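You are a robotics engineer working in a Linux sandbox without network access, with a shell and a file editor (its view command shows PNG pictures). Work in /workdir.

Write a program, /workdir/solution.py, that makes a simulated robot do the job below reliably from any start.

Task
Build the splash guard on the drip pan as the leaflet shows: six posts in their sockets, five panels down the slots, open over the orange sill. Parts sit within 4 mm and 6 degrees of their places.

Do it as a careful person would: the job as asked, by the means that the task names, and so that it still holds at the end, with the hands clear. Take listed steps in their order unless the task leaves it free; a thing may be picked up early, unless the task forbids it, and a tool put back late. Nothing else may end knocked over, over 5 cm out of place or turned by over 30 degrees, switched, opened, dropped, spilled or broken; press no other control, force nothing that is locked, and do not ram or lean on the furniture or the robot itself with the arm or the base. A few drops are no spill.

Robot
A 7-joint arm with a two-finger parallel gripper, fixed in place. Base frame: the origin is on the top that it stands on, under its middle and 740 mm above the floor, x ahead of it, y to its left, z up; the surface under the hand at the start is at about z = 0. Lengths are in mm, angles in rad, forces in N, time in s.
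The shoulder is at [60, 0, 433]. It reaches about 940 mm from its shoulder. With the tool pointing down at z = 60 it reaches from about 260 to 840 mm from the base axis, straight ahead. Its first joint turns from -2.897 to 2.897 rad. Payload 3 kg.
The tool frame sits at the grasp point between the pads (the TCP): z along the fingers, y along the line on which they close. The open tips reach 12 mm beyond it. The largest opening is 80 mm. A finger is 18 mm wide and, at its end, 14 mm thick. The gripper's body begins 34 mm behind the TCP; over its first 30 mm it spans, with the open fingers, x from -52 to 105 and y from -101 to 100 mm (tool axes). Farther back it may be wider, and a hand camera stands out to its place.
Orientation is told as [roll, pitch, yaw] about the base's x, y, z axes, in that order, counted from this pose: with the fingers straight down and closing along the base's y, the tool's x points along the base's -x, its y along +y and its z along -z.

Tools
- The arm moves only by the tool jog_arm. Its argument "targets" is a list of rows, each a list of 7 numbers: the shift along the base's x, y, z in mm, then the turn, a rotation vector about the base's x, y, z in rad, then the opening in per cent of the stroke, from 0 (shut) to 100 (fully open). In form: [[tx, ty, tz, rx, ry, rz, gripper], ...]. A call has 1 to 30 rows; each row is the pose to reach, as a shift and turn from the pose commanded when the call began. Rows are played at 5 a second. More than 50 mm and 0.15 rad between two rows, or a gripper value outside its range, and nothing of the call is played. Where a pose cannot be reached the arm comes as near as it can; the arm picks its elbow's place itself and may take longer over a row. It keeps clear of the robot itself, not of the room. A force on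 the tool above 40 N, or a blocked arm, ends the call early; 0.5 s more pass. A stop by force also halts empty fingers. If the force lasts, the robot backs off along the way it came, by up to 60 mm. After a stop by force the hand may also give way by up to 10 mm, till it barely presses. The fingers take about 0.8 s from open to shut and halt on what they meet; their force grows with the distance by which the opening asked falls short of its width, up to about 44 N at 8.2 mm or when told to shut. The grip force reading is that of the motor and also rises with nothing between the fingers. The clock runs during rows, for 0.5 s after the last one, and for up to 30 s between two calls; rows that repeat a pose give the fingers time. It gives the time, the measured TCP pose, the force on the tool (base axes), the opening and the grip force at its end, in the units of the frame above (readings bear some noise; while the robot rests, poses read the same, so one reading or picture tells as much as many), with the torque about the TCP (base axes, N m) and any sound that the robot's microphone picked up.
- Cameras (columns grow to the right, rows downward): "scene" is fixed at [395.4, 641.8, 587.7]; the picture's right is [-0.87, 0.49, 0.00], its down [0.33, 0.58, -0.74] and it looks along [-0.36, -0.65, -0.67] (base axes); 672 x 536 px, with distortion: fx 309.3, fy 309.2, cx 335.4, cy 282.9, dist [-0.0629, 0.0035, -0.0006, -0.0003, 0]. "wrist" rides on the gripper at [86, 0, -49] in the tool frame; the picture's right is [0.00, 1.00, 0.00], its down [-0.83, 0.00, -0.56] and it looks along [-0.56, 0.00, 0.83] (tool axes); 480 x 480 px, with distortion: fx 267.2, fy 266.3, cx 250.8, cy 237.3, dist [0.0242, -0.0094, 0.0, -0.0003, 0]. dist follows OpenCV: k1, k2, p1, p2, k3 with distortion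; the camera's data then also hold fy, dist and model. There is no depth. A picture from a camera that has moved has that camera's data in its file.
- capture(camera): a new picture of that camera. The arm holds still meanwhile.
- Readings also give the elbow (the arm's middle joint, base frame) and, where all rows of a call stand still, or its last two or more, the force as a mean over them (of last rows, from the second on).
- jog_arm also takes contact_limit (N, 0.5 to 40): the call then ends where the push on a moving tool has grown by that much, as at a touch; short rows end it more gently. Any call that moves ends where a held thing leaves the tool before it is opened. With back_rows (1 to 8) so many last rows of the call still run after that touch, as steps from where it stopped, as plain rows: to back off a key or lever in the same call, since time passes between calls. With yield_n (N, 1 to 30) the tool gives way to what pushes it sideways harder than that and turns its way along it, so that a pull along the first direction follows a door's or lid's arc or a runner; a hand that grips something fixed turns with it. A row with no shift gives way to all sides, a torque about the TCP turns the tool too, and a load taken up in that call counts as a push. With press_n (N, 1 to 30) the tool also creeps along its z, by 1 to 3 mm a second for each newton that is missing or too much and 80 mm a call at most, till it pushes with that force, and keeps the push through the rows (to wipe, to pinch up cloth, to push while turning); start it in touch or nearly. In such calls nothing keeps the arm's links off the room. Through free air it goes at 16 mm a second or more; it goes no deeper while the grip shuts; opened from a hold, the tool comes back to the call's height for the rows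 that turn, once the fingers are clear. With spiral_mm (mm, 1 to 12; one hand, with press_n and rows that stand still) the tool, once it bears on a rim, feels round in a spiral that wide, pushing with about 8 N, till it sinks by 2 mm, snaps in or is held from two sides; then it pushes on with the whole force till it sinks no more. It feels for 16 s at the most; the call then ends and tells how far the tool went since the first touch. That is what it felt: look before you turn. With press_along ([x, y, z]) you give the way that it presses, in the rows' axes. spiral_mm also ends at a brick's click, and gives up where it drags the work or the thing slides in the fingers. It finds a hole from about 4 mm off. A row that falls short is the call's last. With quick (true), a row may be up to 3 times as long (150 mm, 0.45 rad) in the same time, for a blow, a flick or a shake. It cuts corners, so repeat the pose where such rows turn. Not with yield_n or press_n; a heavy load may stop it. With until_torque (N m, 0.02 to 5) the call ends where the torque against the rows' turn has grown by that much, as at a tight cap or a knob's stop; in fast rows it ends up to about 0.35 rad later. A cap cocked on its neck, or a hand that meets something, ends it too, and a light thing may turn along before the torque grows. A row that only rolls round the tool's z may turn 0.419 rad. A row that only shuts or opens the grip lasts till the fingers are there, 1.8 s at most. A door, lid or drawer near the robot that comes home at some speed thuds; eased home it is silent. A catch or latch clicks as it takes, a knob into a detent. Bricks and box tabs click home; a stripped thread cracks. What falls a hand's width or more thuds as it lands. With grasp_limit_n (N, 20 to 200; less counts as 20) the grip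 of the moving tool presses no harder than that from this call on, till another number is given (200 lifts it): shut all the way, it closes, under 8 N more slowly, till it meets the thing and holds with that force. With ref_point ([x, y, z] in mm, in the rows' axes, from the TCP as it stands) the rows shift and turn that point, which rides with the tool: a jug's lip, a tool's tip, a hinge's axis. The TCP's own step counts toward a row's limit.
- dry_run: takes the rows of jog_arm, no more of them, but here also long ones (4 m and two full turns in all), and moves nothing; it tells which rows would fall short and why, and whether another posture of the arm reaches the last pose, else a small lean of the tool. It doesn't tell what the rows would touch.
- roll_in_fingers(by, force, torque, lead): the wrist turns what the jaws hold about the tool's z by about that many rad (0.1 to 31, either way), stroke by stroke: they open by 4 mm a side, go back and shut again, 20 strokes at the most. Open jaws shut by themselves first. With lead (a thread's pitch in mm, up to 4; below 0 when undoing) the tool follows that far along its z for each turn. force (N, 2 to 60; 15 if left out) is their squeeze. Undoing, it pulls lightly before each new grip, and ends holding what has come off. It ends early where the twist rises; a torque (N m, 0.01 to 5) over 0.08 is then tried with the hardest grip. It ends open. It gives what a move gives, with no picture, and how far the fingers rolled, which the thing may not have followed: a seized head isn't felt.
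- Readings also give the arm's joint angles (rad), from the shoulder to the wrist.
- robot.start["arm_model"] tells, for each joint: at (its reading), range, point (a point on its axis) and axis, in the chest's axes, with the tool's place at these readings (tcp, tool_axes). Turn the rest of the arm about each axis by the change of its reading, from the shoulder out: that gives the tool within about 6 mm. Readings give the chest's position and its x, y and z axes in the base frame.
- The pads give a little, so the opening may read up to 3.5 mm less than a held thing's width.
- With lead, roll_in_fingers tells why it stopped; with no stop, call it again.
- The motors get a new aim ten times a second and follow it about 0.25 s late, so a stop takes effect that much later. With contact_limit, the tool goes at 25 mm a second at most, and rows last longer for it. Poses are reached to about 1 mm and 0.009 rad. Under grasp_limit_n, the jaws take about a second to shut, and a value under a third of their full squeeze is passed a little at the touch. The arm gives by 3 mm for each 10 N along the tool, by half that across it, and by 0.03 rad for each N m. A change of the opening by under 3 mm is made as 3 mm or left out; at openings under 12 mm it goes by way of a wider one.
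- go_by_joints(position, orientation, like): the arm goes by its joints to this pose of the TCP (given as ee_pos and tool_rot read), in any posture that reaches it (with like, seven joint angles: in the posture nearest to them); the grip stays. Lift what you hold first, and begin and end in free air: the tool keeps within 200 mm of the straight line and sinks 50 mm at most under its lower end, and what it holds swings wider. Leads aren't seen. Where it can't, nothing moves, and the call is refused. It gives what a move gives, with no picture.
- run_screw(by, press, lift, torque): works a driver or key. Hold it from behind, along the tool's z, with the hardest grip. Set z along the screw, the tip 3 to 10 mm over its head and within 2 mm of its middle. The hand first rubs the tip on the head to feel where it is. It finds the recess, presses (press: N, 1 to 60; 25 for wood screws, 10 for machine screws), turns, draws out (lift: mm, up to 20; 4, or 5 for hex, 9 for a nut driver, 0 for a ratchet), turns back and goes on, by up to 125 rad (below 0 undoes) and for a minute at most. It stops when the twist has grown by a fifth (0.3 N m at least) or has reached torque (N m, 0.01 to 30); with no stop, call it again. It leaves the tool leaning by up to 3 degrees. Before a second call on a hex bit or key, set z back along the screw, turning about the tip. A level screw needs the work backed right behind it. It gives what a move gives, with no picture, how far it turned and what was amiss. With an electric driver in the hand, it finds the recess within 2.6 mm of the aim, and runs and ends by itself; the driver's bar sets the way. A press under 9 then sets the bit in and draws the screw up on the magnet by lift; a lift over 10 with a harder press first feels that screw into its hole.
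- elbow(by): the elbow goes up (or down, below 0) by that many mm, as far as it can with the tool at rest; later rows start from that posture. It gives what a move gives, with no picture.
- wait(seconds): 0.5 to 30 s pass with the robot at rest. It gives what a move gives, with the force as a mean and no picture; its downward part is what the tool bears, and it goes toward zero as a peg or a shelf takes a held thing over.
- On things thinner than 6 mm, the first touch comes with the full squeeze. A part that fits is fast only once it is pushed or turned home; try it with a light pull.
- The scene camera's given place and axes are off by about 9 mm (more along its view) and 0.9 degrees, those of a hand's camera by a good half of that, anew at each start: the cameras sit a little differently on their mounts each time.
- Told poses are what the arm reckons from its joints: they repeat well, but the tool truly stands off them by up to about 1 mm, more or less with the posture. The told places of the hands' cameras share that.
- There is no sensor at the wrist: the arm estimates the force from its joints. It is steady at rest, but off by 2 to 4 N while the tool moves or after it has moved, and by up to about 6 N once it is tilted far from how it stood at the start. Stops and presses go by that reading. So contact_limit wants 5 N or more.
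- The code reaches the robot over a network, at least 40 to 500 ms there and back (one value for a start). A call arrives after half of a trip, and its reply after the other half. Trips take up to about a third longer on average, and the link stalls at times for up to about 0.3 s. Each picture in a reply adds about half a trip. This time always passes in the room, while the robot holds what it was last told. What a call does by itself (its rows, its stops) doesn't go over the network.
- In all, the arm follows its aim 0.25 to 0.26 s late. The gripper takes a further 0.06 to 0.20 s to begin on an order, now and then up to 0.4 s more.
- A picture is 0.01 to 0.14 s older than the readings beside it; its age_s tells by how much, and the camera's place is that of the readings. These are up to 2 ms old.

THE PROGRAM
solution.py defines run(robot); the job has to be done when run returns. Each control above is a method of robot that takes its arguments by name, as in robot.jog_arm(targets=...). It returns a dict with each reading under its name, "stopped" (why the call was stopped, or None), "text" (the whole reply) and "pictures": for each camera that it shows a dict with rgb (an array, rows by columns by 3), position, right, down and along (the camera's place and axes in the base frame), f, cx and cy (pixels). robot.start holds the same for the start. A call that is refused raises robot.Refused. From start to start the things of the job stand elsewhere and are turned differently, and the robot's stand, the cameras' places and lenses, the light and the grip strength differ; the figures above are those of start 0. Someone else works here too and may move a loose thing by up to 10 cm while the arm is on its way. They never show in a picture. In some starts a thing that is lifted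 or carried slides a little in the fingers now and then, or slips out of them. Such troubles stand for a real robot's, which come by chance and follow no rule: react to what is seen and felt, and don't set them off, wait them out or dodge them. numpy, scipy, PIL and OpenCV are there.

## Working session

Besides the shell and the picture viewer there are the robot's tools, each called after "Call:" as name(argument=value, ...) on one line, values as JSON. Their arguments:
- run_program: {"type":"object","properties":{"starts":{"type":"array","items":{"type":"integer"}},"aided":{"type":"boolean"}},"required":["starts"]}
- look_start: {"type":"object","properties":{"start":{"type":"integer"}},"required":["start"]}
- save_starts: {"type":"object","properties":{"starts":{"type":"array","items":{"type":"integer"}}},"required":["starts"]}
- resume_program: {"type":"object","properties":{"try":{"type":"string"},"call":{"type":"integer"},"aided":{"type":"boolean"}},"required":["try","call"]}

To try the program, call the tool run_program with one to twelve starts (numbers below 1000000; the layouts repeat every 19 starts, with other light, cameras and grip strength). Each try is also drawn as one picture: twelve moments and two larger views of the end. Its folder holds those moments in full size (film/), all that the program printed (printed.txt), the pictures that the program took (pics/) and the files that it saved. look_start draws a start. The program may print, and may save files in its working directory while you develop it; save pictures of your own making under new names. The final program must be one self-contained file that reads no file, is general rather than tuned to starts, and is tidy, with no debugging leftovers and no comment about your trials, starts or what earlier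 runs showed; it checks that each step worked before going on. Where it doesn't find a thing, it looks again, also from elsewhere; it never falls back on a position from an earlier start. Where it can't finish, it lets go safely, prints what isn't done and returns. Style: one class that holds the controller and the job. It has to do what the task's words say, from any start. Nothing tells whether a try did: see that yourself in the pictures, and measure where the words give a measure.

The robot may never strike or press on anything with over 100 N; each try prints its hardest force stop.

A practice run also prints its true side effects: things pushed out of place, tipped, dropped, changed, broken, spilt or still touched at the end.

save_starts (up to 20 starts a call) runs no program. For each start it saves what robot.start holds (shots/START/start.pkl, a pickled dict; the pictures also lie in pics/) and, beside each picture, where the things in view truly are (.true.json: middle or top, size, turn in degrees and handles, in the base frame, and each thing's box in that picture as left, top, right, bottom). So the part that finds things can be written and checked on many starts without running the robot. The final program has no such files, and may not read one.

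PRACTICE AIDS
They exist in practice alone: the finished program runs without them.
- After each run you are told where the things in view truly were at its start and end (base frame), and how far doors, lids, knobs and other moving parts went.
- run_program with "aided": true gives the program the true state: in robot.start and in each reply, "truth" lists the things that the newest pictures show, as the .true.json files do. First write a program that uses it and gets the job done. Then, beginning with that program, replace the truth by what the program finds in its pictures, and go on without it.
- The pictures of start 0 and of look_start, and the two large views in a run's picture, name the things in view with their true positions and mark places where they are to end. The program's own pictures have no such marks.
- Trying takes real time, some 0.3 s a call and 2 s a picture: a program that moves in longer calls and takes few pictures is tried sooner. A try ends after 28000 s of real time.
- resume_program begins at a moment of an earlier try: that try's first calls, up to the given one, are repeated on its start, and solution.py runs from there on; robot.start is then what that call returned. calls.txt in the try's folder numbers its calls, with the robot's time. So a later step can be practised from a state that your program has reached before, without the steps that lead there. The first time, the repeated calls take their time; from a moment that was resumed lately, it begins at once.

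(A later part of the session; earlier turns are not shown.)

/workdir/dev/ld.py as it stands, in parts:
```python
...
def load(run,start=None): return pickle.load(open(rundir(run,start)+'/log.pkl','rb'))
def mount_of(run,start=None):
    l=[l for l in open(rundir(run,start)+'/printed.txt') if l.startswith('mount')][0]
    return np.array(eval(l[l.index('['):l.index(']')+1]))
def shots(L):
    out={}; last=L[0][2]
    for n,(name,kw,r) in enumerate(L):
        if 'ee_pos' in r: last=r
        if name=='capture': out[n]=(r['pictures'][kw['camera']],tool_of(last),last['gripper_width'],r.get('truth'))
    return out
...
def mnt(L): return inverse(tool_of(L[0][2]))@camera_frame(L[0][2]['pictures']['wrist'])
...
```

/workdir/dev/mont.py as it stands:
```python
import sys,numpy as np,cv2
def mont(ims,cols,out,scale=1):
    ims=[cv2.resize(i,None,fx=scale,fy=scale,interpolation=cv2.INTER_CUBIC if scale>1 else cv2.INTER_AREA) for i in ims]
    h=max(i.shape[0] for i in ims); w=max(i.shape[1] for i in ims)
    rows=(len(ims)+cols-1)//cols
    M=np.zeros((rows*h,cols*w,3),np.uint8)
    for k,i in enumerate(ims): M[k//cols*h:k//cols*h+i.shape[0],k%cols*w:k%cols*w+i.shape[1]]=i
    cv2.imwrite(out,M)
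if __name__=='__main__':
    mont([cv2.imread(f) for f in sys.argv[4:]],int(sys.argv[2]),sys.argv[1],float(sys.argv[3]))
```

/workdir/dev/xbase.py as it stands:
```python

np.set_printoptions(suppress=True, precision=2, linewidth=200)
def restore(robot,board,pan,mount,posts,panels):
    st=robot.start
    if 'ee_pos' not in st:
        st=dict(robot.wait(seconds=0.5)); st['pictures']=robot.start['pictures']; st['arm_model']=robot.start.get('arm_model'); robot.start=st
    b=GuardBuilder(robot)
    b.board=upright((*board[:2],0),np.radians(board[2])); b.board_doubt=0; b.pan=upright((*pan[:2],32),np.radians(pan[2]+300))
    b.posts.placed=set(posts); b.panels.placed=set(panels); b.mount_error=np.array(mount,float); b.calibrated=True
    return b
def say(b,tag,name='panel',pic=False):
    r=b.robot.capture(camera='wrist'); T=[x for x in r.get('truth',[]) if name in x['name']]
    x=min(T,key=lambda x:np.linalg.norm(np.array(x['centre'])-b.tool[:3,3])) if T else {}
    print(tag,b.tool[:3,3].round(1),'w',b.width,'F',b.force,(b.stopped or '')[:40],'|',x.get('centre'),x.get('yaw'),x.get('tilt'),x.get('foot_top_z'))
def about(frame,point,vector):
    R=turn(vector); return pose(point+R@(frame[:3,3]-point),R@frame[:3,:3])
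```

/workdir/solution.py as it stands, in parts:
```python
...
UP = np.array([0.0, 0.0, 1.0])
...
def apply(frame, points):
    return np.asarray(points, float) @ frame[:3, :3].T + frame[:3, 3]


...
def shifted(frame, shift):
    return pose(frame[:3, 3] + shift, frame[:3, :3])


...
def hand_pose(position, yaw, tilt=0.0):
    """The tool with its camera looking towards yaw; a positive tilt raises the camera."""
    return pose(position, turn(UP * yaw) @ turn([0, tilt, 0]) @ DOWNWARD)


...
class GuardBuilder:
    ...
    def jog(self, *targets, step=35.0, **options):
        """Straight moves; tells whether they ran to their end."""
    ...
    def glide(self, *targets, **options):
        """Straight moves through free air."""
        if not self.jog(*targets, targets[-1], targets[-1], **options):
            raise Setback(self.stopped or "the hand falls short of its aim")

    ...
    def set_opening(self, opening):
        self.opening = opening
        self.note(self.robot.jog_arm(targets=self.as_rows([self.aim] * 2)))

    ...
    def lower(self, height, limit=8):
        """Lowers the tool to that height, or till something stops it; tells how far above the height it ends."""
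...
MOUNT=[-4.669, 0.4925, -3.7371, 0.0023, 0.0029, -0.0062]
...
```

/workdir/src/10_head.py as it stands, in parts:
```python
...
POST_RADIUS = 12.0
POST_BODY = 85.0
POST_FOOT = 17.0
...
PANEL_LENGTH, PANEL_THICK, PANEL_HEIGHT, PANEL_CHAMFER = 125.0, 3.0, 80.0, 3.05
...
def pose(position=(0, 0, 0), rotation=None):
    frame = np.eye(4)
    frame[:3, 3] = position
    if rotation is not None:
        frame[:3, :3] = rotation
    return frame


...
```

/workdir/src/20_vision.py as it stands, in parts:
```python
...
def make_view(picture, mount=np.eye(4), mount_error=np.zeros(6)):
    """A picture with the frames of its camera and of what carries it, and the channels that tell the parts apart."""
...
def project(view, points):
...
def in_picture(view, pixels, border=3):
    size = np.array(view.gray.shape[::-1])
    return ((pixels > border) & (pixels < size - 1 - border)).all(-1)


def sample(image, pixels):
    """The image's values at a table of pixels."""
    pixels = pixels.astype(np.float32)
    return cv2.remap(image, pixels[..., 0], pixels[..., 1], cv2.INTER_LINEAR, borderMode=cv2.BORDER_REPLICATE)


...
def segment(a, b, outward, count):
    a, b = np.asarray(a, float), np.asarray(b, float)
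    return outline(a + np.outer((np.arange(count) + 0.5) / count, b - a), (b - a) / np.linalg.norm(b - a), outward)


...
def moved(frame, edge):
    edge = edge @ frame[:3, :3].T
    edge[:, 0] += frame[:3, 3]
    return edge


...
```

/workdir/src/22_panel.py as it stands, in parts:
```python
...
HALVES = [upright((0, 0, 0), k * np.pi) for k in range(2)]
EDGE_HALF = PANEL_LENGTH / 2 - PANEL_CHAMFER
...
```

Call:
resume_program(try="020_start29", call=243, aided=true)

```text
start 29: the program ran to its end; ended at 440 s after 78 calls; force stops 0; side effects: none; picture: runs/025_start29/film.png
truly, at the start (base frame, mm): hexagonal drip pan middle [355.0, -239.0, 27.0], turned -95.0 degrees; slotted corner post middle [753.0, -265.0, 60.0], turned 180.0 degrees; slotted corner post middle [688.0, -265.0, 60.0], turned -155.0 degrees; slotted corner post middle [623.0, -265.0, 60.0], turned -130.0 degrees; slotted corner post middle [753.0, -355.0, 60.0], turned -105.0 degrees; slotted corner post middle [688.0, -355.0, 60.0], turned -80.0 degrees; slotted corner post middle [623.0, -355.0, 60.0], turned -55.0 degrees; guard panel middle [83.0, -215.0, 48.0], turned 180.0 degrees; guard panel middle [83.0, -263.0, 48.0], turned 180.0 degrees; guard panel middle [83.0, -311.0, 48.0], turned 180.0 degrees; guard panel middle [83.0, -359.0, 48.0], turned 180.0 degrees; guard panel middle [83.0, -407.0, 48.0], turned 180.0 degrees; splash guard kit board middle [383.0, -315.0, 14.0], turned 180.0 degrees; splash guard leaflet middle [383.0, -583.0, 133.0], turned 180.0 degrees
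truly, at the end (base frame, mm): hexagonal drip pan middle [356.0, -239.0, 27.0], turned -95.0 degrees; slotted corner post middle [246.0, -161.0, 66.0], turned 25.0 degrees; slotted corner post middle [233.0, -295.0, 66.0], turned 85.0 degrees; slotted corner post middle [343.0, -374.0, 66.0], turned 144.0 degrees; slotted corner post middle [368.0, -105.0, 66.0], turned -154.0 degrees; slotted corner post middle [479.0, -182.0, 66.0], turned -95.0 degrees; slotted corner post middle [466.0, -317.0, 66.0], turned -36.0 degrees; guard panel middle [424.0, -144.0, 72.0], turned -35.0 degrees; guard panel middle [-137.0, -268.0, 2.0], turned 180.0 degrees; guard panel middle [472.0, -251.0, 72.0], turned -96.0 degrees; guard panel middle [288.0, -334.0, 72.0], turned 145.0 degrees; guard panel middle [405.0, -345.0, 72.0], turned -155.0 degrees
   64.3] w 80.0 F [ 0.3 -0.5  0.3]  | [-137.0, -338.0, 57.0] -178.0 96 [35.0, 78.0]
dz -5.0054529464702
down [-135.1 -338.8   64.5] w 80.0 F [ 0.2 -0.5  0.3]  | [-137.0, -338.0, 57.0] -178.0 96 [36.0, 78.0]
pushed [-134.9 -326.4   64.2] w 80.0 F [-0.5 -0.7 -0.1]  | [-136.0, -326.0, 57.0] -178.0 96 [35.0, 78.0]
level [-134.7 -320.7   60.5] w 80.0 F [-0.1 -1.1 -1. ]  | [-136.0, -321.0, 53.0] -180.0 89 [34.0, 71.0]
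shut [-134.8 -320.6   60.2] w 79.0 F [ 0.2 -0.3  0.2]  | [-136.0, -321.0, 52.0] -180.0 89 [34.0, 70.0]
lifted [-134.3 -319.7  119.9] w 79.0 F [ 0.3 -0.3 -0.5]  | [-136.0, -320.0, 112.0] -180.0 89 [94.0, 130.0]
low [-135.2 -320.2   12.5] w 79.0 F [ 2.2 -1.4  3.1] stopped in row 2: the force on the tool  | [-137.0, -320.0, 5.0] -180.0 90 [0.0, 10.0]
up [-134.8 -325.1   61.3] w 80.0 F [ 0.5 -1.6 -0.9]  | [-136.0, -323.0, 52.0] -180.0 102 [41.0, 64.0]
[-136.  -323.    52.5] 0.0 -15
touch [-135.5 -330.7   62.8] w 80.0 F [-0.1  0.  -0.7]  | [-135.0, -330.0, 54.0] 178.0 96 [34.0, 73.0]
dz -5.469113614294528
down [-135.5 -330.9   63. ] w 80.0 F [-0.1  0.  -0.8]  | [-134.0, -330.0, 54.0] 178.0 96 [34.0, 74.0]
pushed [-135.3 -319.1   62.4] w 80.0 F [-0.3 -1.3 -0.7]  | [-134.0, -318.0, 53.0] 178.0 96 [33.0, 73.0]
level [-135.5 -312.5   57.8] w 80.0 F [ 0.  -1.1  0.2]  | [-135.0, -312.0, 49.0] 180.0 89 [32.0, 65.0]
shut [-135.6 -312.5   57.6] w 78.9 F [ 0.  -1.1  0.5]  | [-135.0, -312.0, 48.0] 180.0 89 [32.0, 65.0]
lifted [-135.5 -311.3  118. ] w 78.9 F [-0.1  0.7  0.2]  | [-135.0, -311.0, 109.0] 180.0 89 [92.0, 126.0]
low [-136.4 -312.1   14.2] w 78.9 F [-0.7  0.9  0.6] stopped in row 2: the force on the tool  | [-135.0, -312.0, 5.0] 180.0 90 [0.0, 11.0]
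up [-135.8 -316.8   62.7] w 80.0 F [ 0.4 -1.   0.2]  | [-135.0, -311.0, 2.0] 180.0 90 [0.0, 3.0]
[-135.  -311.     1.5] 0.0 0
touch [-134.1 -318.7   18.7] w 80.0 F [ 0.1 -1.3  0.9] stopped in row 14: the force on the tool | [-135.0, -311.0, 2.0] 180.0 90 [0.0, 3.0]
dz 3.3945470535298057
down [-135.2 -318.7   19. ] w 80.0 F [ 0.2 -1.4  1.4]  | [-135.0, -311.0, 2.0] 180.0 90 [0.0, 3.0]
pushed [-134.7 -305.8   19.1] w 80.0 F [0.5 0.2 0.2]  | [-135.0, -304.0, 2.0] 180.0 90 [0.0, 3.0]
level [-134.7 -300.1   13.8] w 80.0 F [ 0.6 -1.3  0.1]  | [-135.0, -300.0, 2.0] 180.0 90 [0.0, 3.0]
shut [-135.2 -299.6   15.4] w 0.0 F [0.6 0.3 0.4] stopped in row 1: the held thing left th | [-137.0, -268.0, 2.0] 180.0 90 [0.0, 3.0]
lifted [-135.4 -299.1   74.6] w 0.0 F [ 0.7 -1.  -1.3]  | [-137.0, -268.0, 2.0] 180.0 90 [0.0, 3.0]
```

```bash
cd /workdir && head -26 runs/025_start29/printed.txt | cut -c1-140; ls runs/025_start29/pics | wc -l;  ls runs/025_start29/pics | tail -8
```

```text
(0, np.float64(-0.2617993877991494)) [-0.07  0.52 -1.25  2.81  1.52  0.74 -2.71]
down [  84.2 -316.3   38.8] w 80.0 F [-1.2  0.6  1.1]  | [84.0, -309.0, 30.0] -180.0 90 [28.0, 31.0]
pushed [  83.9 -304.5   39.1] w 80.0 F [-1.1  0.4  0.6]  | [84.0, -303.0, 30.0] 180.0 90 [28.0, 31.0]
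level [  84.  -297.8   30.9] w 80.0 F [ 1.3 -0.4  0.7]  | [85.0, -298.0, 30.0] -180.0 90 [28.0, 31.0]
shut [  84.  -297.9   30.9] w 79.0 F [ 1.3 -0.7  1.3]  | [85.0, -298.0, 30.0] -180.0 90 [28.0, 31.0]
lifted [  83.9 -298.3   91.2] w 79.0 F [ 0.2 -0.5 -0.6]  | [85.0, -298.0, 90.0] -180.0 90 [88.0, 91.0]
low [-136.  -328.5   14.3] w 79.0 F [ 0.7 -0.4  0.3]  | [-135.0, -328.0, 13.0] 180.0 90 [11.0, 14.0]
up [-135.7 -332.9   62.9] w 80.0 F [-0.7 -0.4 -0.6]  | [-135.0, -331.0, 55.0] 180.0 102 [46.0, 65.0]
[-135.  -331.    55.5] 0.0 0
touch [-135.2 -338.7   64.3] w 80.0 F [ 0.3 -0.5  0.3]  | [-137.0, -338.0, 57.0] -178.0 96 [35.0, 78.0]
dz -5.0054529464702
down [-135.1 -338.8   64.5] w 80.0 F [ 0.2 -0.5  0.3]  | [-137.0, -338.0, 57.0] -178.0 96 [36.0, 78.0]
pushed [-134.9 -326.4   64.2] w 80.0 F [-0.5 -0.7 -0.1]  | [-136.0, -326.0, 57.0] -178.0 96 [35.0, 78.0]
level [-134.7 -320.7   60.5] w 80.0 F [-0.1 -1.1 -1. ]  | [-136.0, -321.0, 53.0] -180.0 89 [34.0, 71.0]
shut [-134.8 -320.6   60.2] w 79.0 F [ 0.2 -0.3  0.2]  | [-136.0, -321.0, 52.0] -180.0 89 [34.0, 70.0]
lifted [-134.3 -319.7  119.9] w 79.0 F [ 0.3 -0.3 -0.5]  | [-136.0, -320.0, 112.0] -180.0 89 [94.0, 130.0]
low [-135.2 -320.2   12.5] w 79.0 F [ 2.2 -1.4  3.1] stopped in row 2: the force on the tool  | [-137.0, -320.0, 5.0] -180.0 90 [0.0, 10.0]
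up [-134.8 -325.1   61.3] w 80.0 F [ 0.5 -1.6 -0.9]  | [-136.0, -323.0, 52.0] -180.0 102 [41.0, 64.0]
[-136.  -323.    52.5] 0.0 -15
touch [-135.5 -330.7   62.8] w 80.0 F [-0.1  0.  -0.7]  | [-135.0, -330.0, 54.0] 178.0 96 [34.0, 73.0]
dz -5.469113614294528
down [-135.5 -330.9   63. ] w 80.0 F [-0.1  0.  -0.8]  | [-134.0, -330.0, 54.0] 178.0 96 [34.0, 74.0]
pushed [-135.3 -319.1   62.4] w 80.0 F [-0.3 -1.3 -0.7]  | [-134.0, -318.0, 53.0] 178.0 96 [33.0, 73.0]
level [-135.5 -312.5   57.8] w 80.0 F [ 0.  -1.1  0.2]  | [-135.0, -312.0, 49.0] 180.0 89 [32.0, 65.0]
shut [-135.6 -312.5   57.6] w 78.9 F [ 0.  -1.1  0.5]  | [-135.0, -312.0, 48.0] 180.0 89 [32.0, 65.0]
lifted [-135.5 -311.3  118. ] w 78.9 F [-0.1  0.7  0.2]  | [-135.0, -311.0, 109.0] 180.0 89 [92.0, 126.0]
68
359_wrist.json
359_wrist.png
361_wrist.json
361_wrist.png
363_wrist.json
363_wrist.png
364_scene.json
364_scene.png
```

```bash
cd /workdir && tail -4 runs/025_start29/calls.txt | cut -c1-100; cat > /tmp/x.py <<'EOF'
def pinch(b,c,yaw,al,G,sink):
    g=hand_pose(c,yaw,al); y=g[:3,1]; ax=np.cross(y,UP)
    g=shifted(g,UP*(c[2]-1.5-apply(g,[(-9,0,12),(9,0,12)])[:,2].min())); edge=c-40*y-1.5*UP
    rolled=about(g,edge,ax*G)
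    b.opening=80; b.glide(shifted(rolled,-6*y+UP*15))
    b.jog(shifted(rolled,-6*y-UP*5),step=2,contact_limit=6); say(b,'touch'); dz=b.tool[2,3]-rolled[2,3]; print('dz',dz); g=shifted(g,UP*dz); edge=edge+UP*dz; rolled=about(g,edge,ax*G)
    b.jog(shifted(rolled,-6*y),shifted(rolled,5*y),*[shifted(about(g,edge,ax*G*(1-s)),(5+4*s)*y-UP*s*1.7) for s in np.linspace(0,1,8)[1:]],step=3); say(b,'level')
    b.jog(shifted(g,16*y-UP*(1.7+sink)),step=1); say(b,'sunk')
    b.set_opening(0); say(b,'shut')
    b.jog(shifted(b.aim,UP*40)); say(b,'lifted')
def drop(b,z):
    b.lower(z); b.set_opening(80); y=b.aim[:3,1]; ax=np.cross(y,UP)
    b.jog(about(b.aim,b.aim[:3,3]-40*y+10*b.aim[:3,2],ax*0.25),step=5); b.jog(shifted(b.aim,-6*y),shifted(b.aim,-6*y+UP*40),step=10); say(b,'up')
def where(b):
    T=[x for x in b.robot.capture(camera='wrist')['truth'] if 'panel' in x['name'] and x['tilt']>60][0]; f=T['foot_top_z']
    return np.r_[T['centre'][:2],(f[0]+f[1])/2],np.radians(T['yaw'])
def run(robot):
    b=restore(robot,(383,-315,180),(356,-239,-95),MOUNT,range(6),(0,1,3,4))
    for al,sink in ((0,1.5),(0,3),(-15,2)):
        c,yaw=where(b); yaw=(yaw+np.pi/2)%np.pi-np.pi/2; print(c,yaw,al)
        if c[2]>5: return
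        pinch(b,c,yaw,np.radians(al),np.radians(7),sink)
        if b.width>60:
            b.glide(shifted(b.aim,(0,-40,0))); drop(b,3)
EOF
M=$(grep mount runs/020_start29/printed.txt | sed 's/mount //; s/\].*/]/'); (cat src/[1234]* dev/xbase.py; echo "MOUNT=$M"; cat /tmp/x.py) > solution.py
```

```text
318 438.3 s capture
319 439.4 s jog_arm
320 439.6 s capture
321 439.9 s capture
```

Call:
resume_program(try="025_start29", call=320, aided=true)

```text
start 29: the program ran to its end; ended at 503 s after 50 calls; force stops 0; side effects: none; picture: runs/026_start29/film.png
truly, at the start (base frame, mm): hexagonal drip pan middle [355.0, -239.0, 27.0], turned -95.0 degrees; slotted corner post middle [753.0, -265.0, 60.0], turned 180.0 degrees; slotted corner post middle [688.0, -265.0, 60.0], turned -155.0 degrees; slotted corner post middle [623.0, -265.0, 60.0], turned -130.0 degrees; slotted corner post middle [753.0, -355.0, 60.0], turned -105.0 degrees; slotted corner post middle [688.0, -355.0, 60.0], turned -80.0 degrees; slotted corner post middle [623.0, -355.0, 60.0], turned -55.0 degrees; guard panel middle [83.0, -215.0, 48.0], turned 180.0 degrees; guard panel middle [83.0, -263.0, 48.0], turned 180.0 degrees; guard panel middle [83.0, -311.0, 48.0], turned 180.0 degrees; guard panel middle [83.0, -359.0, 48.0], turned 180.0 degrees; guard panel middle [83.0, -407.0, 48.0], turned 180.0 degrees; splash guard kit board middle [383.0, -315.0, 14.0], turned 180.0 degrees; splash guard leaflet middle [383.0, -583.0, 133.0], turned 180.0 degrees
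truly, at the end (base frame, mm): hexagonal drip pan middle [356.0, -239.0, 27.0], turned -95.0 degrees; slotted corner post middle [246.0, -161.0, 66.0], turned 25.0 degrees; slotted corner post middle [233.0, -295.0, 66.0], turned 85.0 degrees; slotted corner post middle [343.0, -374.0, 66.0], turned 144.0 degrees; slotted corner post middle [368.0, -105.0, 66.0], turned -154.0 degrees; slotted corner post middle [479.0, -182.0, 66.0], turned -95.0 degrees; slotted corner post middle [466.0, -317.0, 66.0], turned -36.0 degrees; guard panel middle [424.0, -144.0, 72.0], turned -35.0 degrees; guard panel middle [-179.0, -421.0, 2.0], turned -165.0 degrees; guard panel middle [472.0, -251.0, 72.0], turned -96.0 degrees; guard panel middle [288.0, -334.0, 72.0], turned 145.0 degrees; guard panel middle [405.0, -345.0, 72.0], turned -155.0 degrees; tape gun board middle [-17.0, -425.0, -256.0], turned -180.0 degrees
[-158.  -402.     1.5] 0.27925268031909267 0
touch [-155.3 -409.5   19. ] w 80.0 F [-0.1  0.5 -0.5] stopped in row 8: the force on the tool  | [-158.0, -402.0, 2.0] -164.0 90 [0.0, 3.0]
dz 2.214672444098234
level [-160.8 -393.1   12.3] w 80.0 F [-0.3 -0.7 -0.4]  | [-161.0, -393.0, 2.0] -164.0 90 [0.0, 3.0]
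sunk [-162.4 -387.    12.4] w 80.0 F [ 1.9 -2.6  4.4]  | [-163.0, -387.0, 2.0] -164.0 90 [0.0, 3.0]
shut [-162.8 -386.4   12.3] w 78.9 F [-0.7  1.1  1.6]  | [-163.0, -387.0, 2.0] -164.0 90 [0.0, 3.0]
lifted [-162.2 -386.2   51.1] w 78.9 F [ 0.4 -0.9 -0.7]  | [-163.0, -386.0, 40.0] -164.0 90 [39.0, 42.0]
up [-160.4 -435.6   61.9] w 80.0 F [-0.2 -0.6 -0.5]  | [-164.0, -427.0, 2.0] -164.0 90 [0.0, 3.0]
[-164.  -427.     1.5] 0.27925268031909267 0
touch [-162.1 -434.    19. ] w 80.0 F [-1.  -1.2  0.2] stopped in row 8: the force on the tool  | [-164.0, -427.0, 2.0] -164.0 90 [0.0, 3.0]
dz 2.214672444098234
level [-166.4 -418.1   12.7] w 80.0 F [-0.5 -1.5  0.9]  | [-167.0, -418.0, 2.0] -164.0 90 [0.0, 3.0]
sunk [-167.5 -414.    12.2] w 80.0 F [ 3.7 -6.3  8.2]  | [-168.0, -414.0, 2.0] -164.0 90 [0.0, 3.0]
shut [-167.8 -411.9   12.5] w 78.9 F [ 1.5 -2.4  7.8]  | [-169.0, -412.0, 2.0] -164.0 90 [0.0, 3.0]
lifted [-167.3 -411.6   49.2] w 78.9 F [ 0.1  0.  -0.4]  | [-168.0, -412.0, 38.0] -164.0 90 [37.0, 40.0]
up [-165.  -461.2   62.3] w 80.0 F [-1.2  0.1 -1.2]  | [-169.0, -452.0, 2.0] -164.0 90 [0.0, 3.0]
[-169.  -452.     1.5] 0.27925268031909267 -15
touch [-166.8 -460.    20.5] w 80.0 F [-0.4  0.3  0.9] stopped in row 9: the force on the tool  | [-169.0, -452.0, 2.0] -164.0 90 [0.0, 3.0]
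dz 1.8085060992520567
level [-172.1 -444.1   16.3] w 80.0 F [-0.4 -2.7  3.8]  | [-172.0, -444.0, 1.0] -165.0 90 [0.0, 3.0]
sunk [-174.1 -438.4   16. ] w 79.6 F [ 1.6 -2.5 10.1]  | [-174.0, -438.0, 1.0] -165.0 90 [0.0, 3.0]
shut [-176.1 -437.3   16.6] w 0.0 F [-0.8 -0.5 12.3]  | [-180.0, -422.0, 1.0] -165.0 90 [0.0, 3.0]
lifted [-173.7 -436.    52.1] w 0.0 F [ 1.  -0.8  0.3]  | [-179.0, -421.0, 2.0] -165.0 90 [0.0, 3.0]
```

```bash
cd /workdir && cp -r src /tmp/src_before_fallen && cat > src/24_fallen.py <<'EOF'
# ---------------------------------------------------------------- a part that has fallen
# Its lying frame is in its middle: x along it (a post's from foot to top), y across it, z up.
# Its rim is a list of sides; on a round part, a sample's z tells how far a slanting view moves it along x.

POST_HALF = (POST_BODY + POST_FOOT) / 2
POST_RIM = [segment((-30, POST_RADIUS, 0), (48, POST_RADIUS, 0), (0, 1, 0), 6),
            segment((-30, -POST_RADIUS, 0), (48, -POST_RADIUS, 0), (0, -1, 0), 6),
            segment((POST_HALF, -5, 11), (POST_HALF, 5, 11), (1, 0, 0), 2),
            np.concatenate([segment((-50, 7, -4), (-41, 7, -8), (0, 1, 0), 2),
                            segment((-50, -7, -4), (-41, -7, -8), (0, -1, 0), 2),
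                            segment((-POST_HALF, -2, -4), (-POST_HALF, 2, -4), (-1, 0, 0), 1)])]
PANEL_RIM = [moved(half, side) for half in HALVES for side in (
    segment((-EDGE_HALF, PANEL_HEIGHT / 2, 0), (EDGE_HALF, PANEL_HEIGHT / 2, 0), (0, 1, 0), 6),
    segment((PANEL_LENGTH / 2, -36, 0), (PANEL_LENGTH / 2, 36, 0), (1, 0, 0), 4))]


def rim_marks(view, kind, image, trials, reach):
    """For each trial (place, roll, pitch, yaw): how clearly, up to 1, the view shows the part lying there."""
    along, across, _ = Rotation.from_euler("xyz", trials[:, 3:]).as_matrix().transpose(2, 0, 1)
    slant = 0.0
    if kind.is_round:
        sight = trials[:, :3] - view.frame[:3, 3]
        across = np.cross(along, sight)
        length = np.linalg.norm(across, axis=1, keepdims=True) + 1e-9
        across, slant = across / length, np.abs((along * sight).sum(1, keepdims=True)) / length
    rim, axes = np.concatenate(kind.rim), np.stack([along, across, slant * along], 1)
    inner, outer = (project(view, trials[:, None, :3] + (rim[:, 0] + way * reach * rim[:, 2]) @ axes) for way in (-1, 1))
    steps = np.tanh((sample(image, inner) - sample(image, outer)) / kind.rim_contrast) * in_picture(view, outer)
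    counts = np.array([len(side) for side in kind.rim])
    sides = np.add.reduceat(steps, np.cumsum(counts) - counts, axis=1) / counts
    return 0.75 * sides.mean(1) + 0.25 * sides.min(1)


def search_fallen(views, kind, centre, half, is_free):
    """The lying frame of a part that two of the views show within half of the centre, where is_free allows; or None."""
    images = [cv2.GaussianBlur(getattr(view, kind.channel), (0, 0), 1.0) for view in views]

    def marks(trials, reach):
        each = np.sort([np.concatenate([rim_marks(view, kind, image, trials[k:k + 20000], reach)
                                        for k in range(0, len(trials), 20000)]) for view, image in zip(views, images)], 0)
        return 0.6 * each[-2] + 0.4 * np.maximum(each, 0).mean(0)

    random, count = np.random.default_rng(0), 40000 + int(3 * half ** 2)
    slopes = np.array([0.0 if kind.is_round else 0.6, 0.3])
    trials = np.c_[centre[:2] + random.uniform(-half, half, (count, 2)), 5 + np.abs(random.normal(0, 28, count)),
                   slopes * random.normal(size=(count, 2)) * random.random((count, 1)), random.uniform(-np.pi, np.pi, count)]
    for reach, keep in ((11.0, 600), (8.0, 200), (5.0, 80), (3.0, 40), (2.0, 20), (1.2, 10), (1.0, 1)):
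        trials = trials[is_free(trials[:, :3]) & (np.abs(trials[:, 3:5]) <= 2 * slopes + 0.01).all(1)]
        kept = trials[np.argsort(-marks(trials, reach))[:keep]]
        kept = np.vstack([kept, kept * (1, 1, 1, -1, -1, 1) + (0, 0, 0, 0, 0, np.pi)])
        spread = reach * np.array([0.7, 0.7, 1.0, 0.04 * slopes[0], 0.02, 0.015])
        scatter = spread * random.normal(size=(12000, 6)) * random.uniform(0.05, 1, (12000, 1))
        trials = np.vstack([kept, kept[random.integers(len(kept), size=12000)] + scatter])
    if not len(kept) or marks(kept[:1], 3.0)[0] < 0.5:
        return None
    return pose(kept[0, :3], Rotation.from_euler("xyz", kept[0, 3:]).as_matrix())


EOF
cat > dev/t_fallen.py <<'EOF'
exec(open('/workdir/dev/ld.py').read())
import time
K={'post':Record(is_round=True,rim=POST_RIM,channel='is_blue',rim_contrast=0.6),'panel':Record(is_round=False,rim=PANEL_RIM,channel='white',rim_contrast=0.3)}
for run,st,want,ns,c in ((20,29,'panel',(243,249),(84,-280)),(20,31,'post',(110,136),(755,380)),(20,31,'post',(136,138,140),(755,380)),(19,21,'panel',(248,253),(156,-260)),(12,6,'post',(95,99),(554,160)),(20,28,'post',(13,33),(700,300)),(20,28,'panel',(136,142),(300,-100))):
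    L=load(run,st); S=shots(L); m=(mnt(L),mount_of(run,st)); ns=[min(S,key=lambda k:abs(k-n)) for n in ns]
    V=[make_view(S[n][0],*m) for n in ns]; t=time.process_time()
    f=search_fallen(V,K[want],np.array(c,float),240,lambda p:p[:,2]>-3); t=time.process_time()-t
    T=[(x['centre'],x['tilt'],x['yaw']) for n in ns for x in (S[n][3] or []) if want in x['name'] and x['tilt']>20][:1]
    print(st,ns,f'{t:.1f}s',T,None if f is None else (f[:3,3].round(1),np.degrees(Rotation.from_matrix(f[:3,:3]).as_euler('xyz')).round(1),[rim_marks(v,K[want],cv2.GaussianBlur(getattr(v,K[want].channel),(0,0),1.0),np.r_[f[:3,3],Rotation.from_matrix(f[:3,:3]).as_euler('xyz')][None],3.0).round(2)[0] for v in V]))
EOF
python3 dev/t_fallen.py
```

```text
29 [243, 249] 2.8s [([84.0, -309.0, 30.0], 90, -180.0)] (array([  85. , -308.9,   30. ]), array([   0. ,    0.2, -179.7]), [np.float64(0.99), np.float64(0.98)])
31 [110, 136] 2.8s [([843.0, 420.0, 18.0], 95, 97.0)] (array([846.8, 420.2,  16.6]), array([ 0. ,  5.3, 25.1]), [np.float64(0.8), np.float64(0.72)])
31 [136, 136, 140] 3.9s [([843.0, 420.0, 18.0], 95, 97.0)] (array([852.4, 421.4,  -2.1]), array([-0. ,  3.4, 27.4]), [np.float64(0.9), np.float64(0.9), np.float64(0.0)])
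21 [248, 253] 2.7s [([129.0, -269.0, 28.0], 85, -115.0)] (array([ 127.8, -268.5,   29.6]), array([ 6.2, 14.4, 65. ]), [np.float64(0.99), np.float64(0.79)])
6 [95, 99] 2.7s [([615.0, 94.0, 20.0], 90, -117.0)] (array([562.7, -11.8,  35. ]), array([ -0. , -12.9,  70.7]), [np.float64(0.59), np.float64(0.72)])
28 [13, 33] 2.7s [] None
28 [136, 140] 2.7s [] (array([ 332. , -163.5,   33.1]), array([  0.3, -14.2, 134.6]), [np.float64(0.66), np.float64(0.52)])
```

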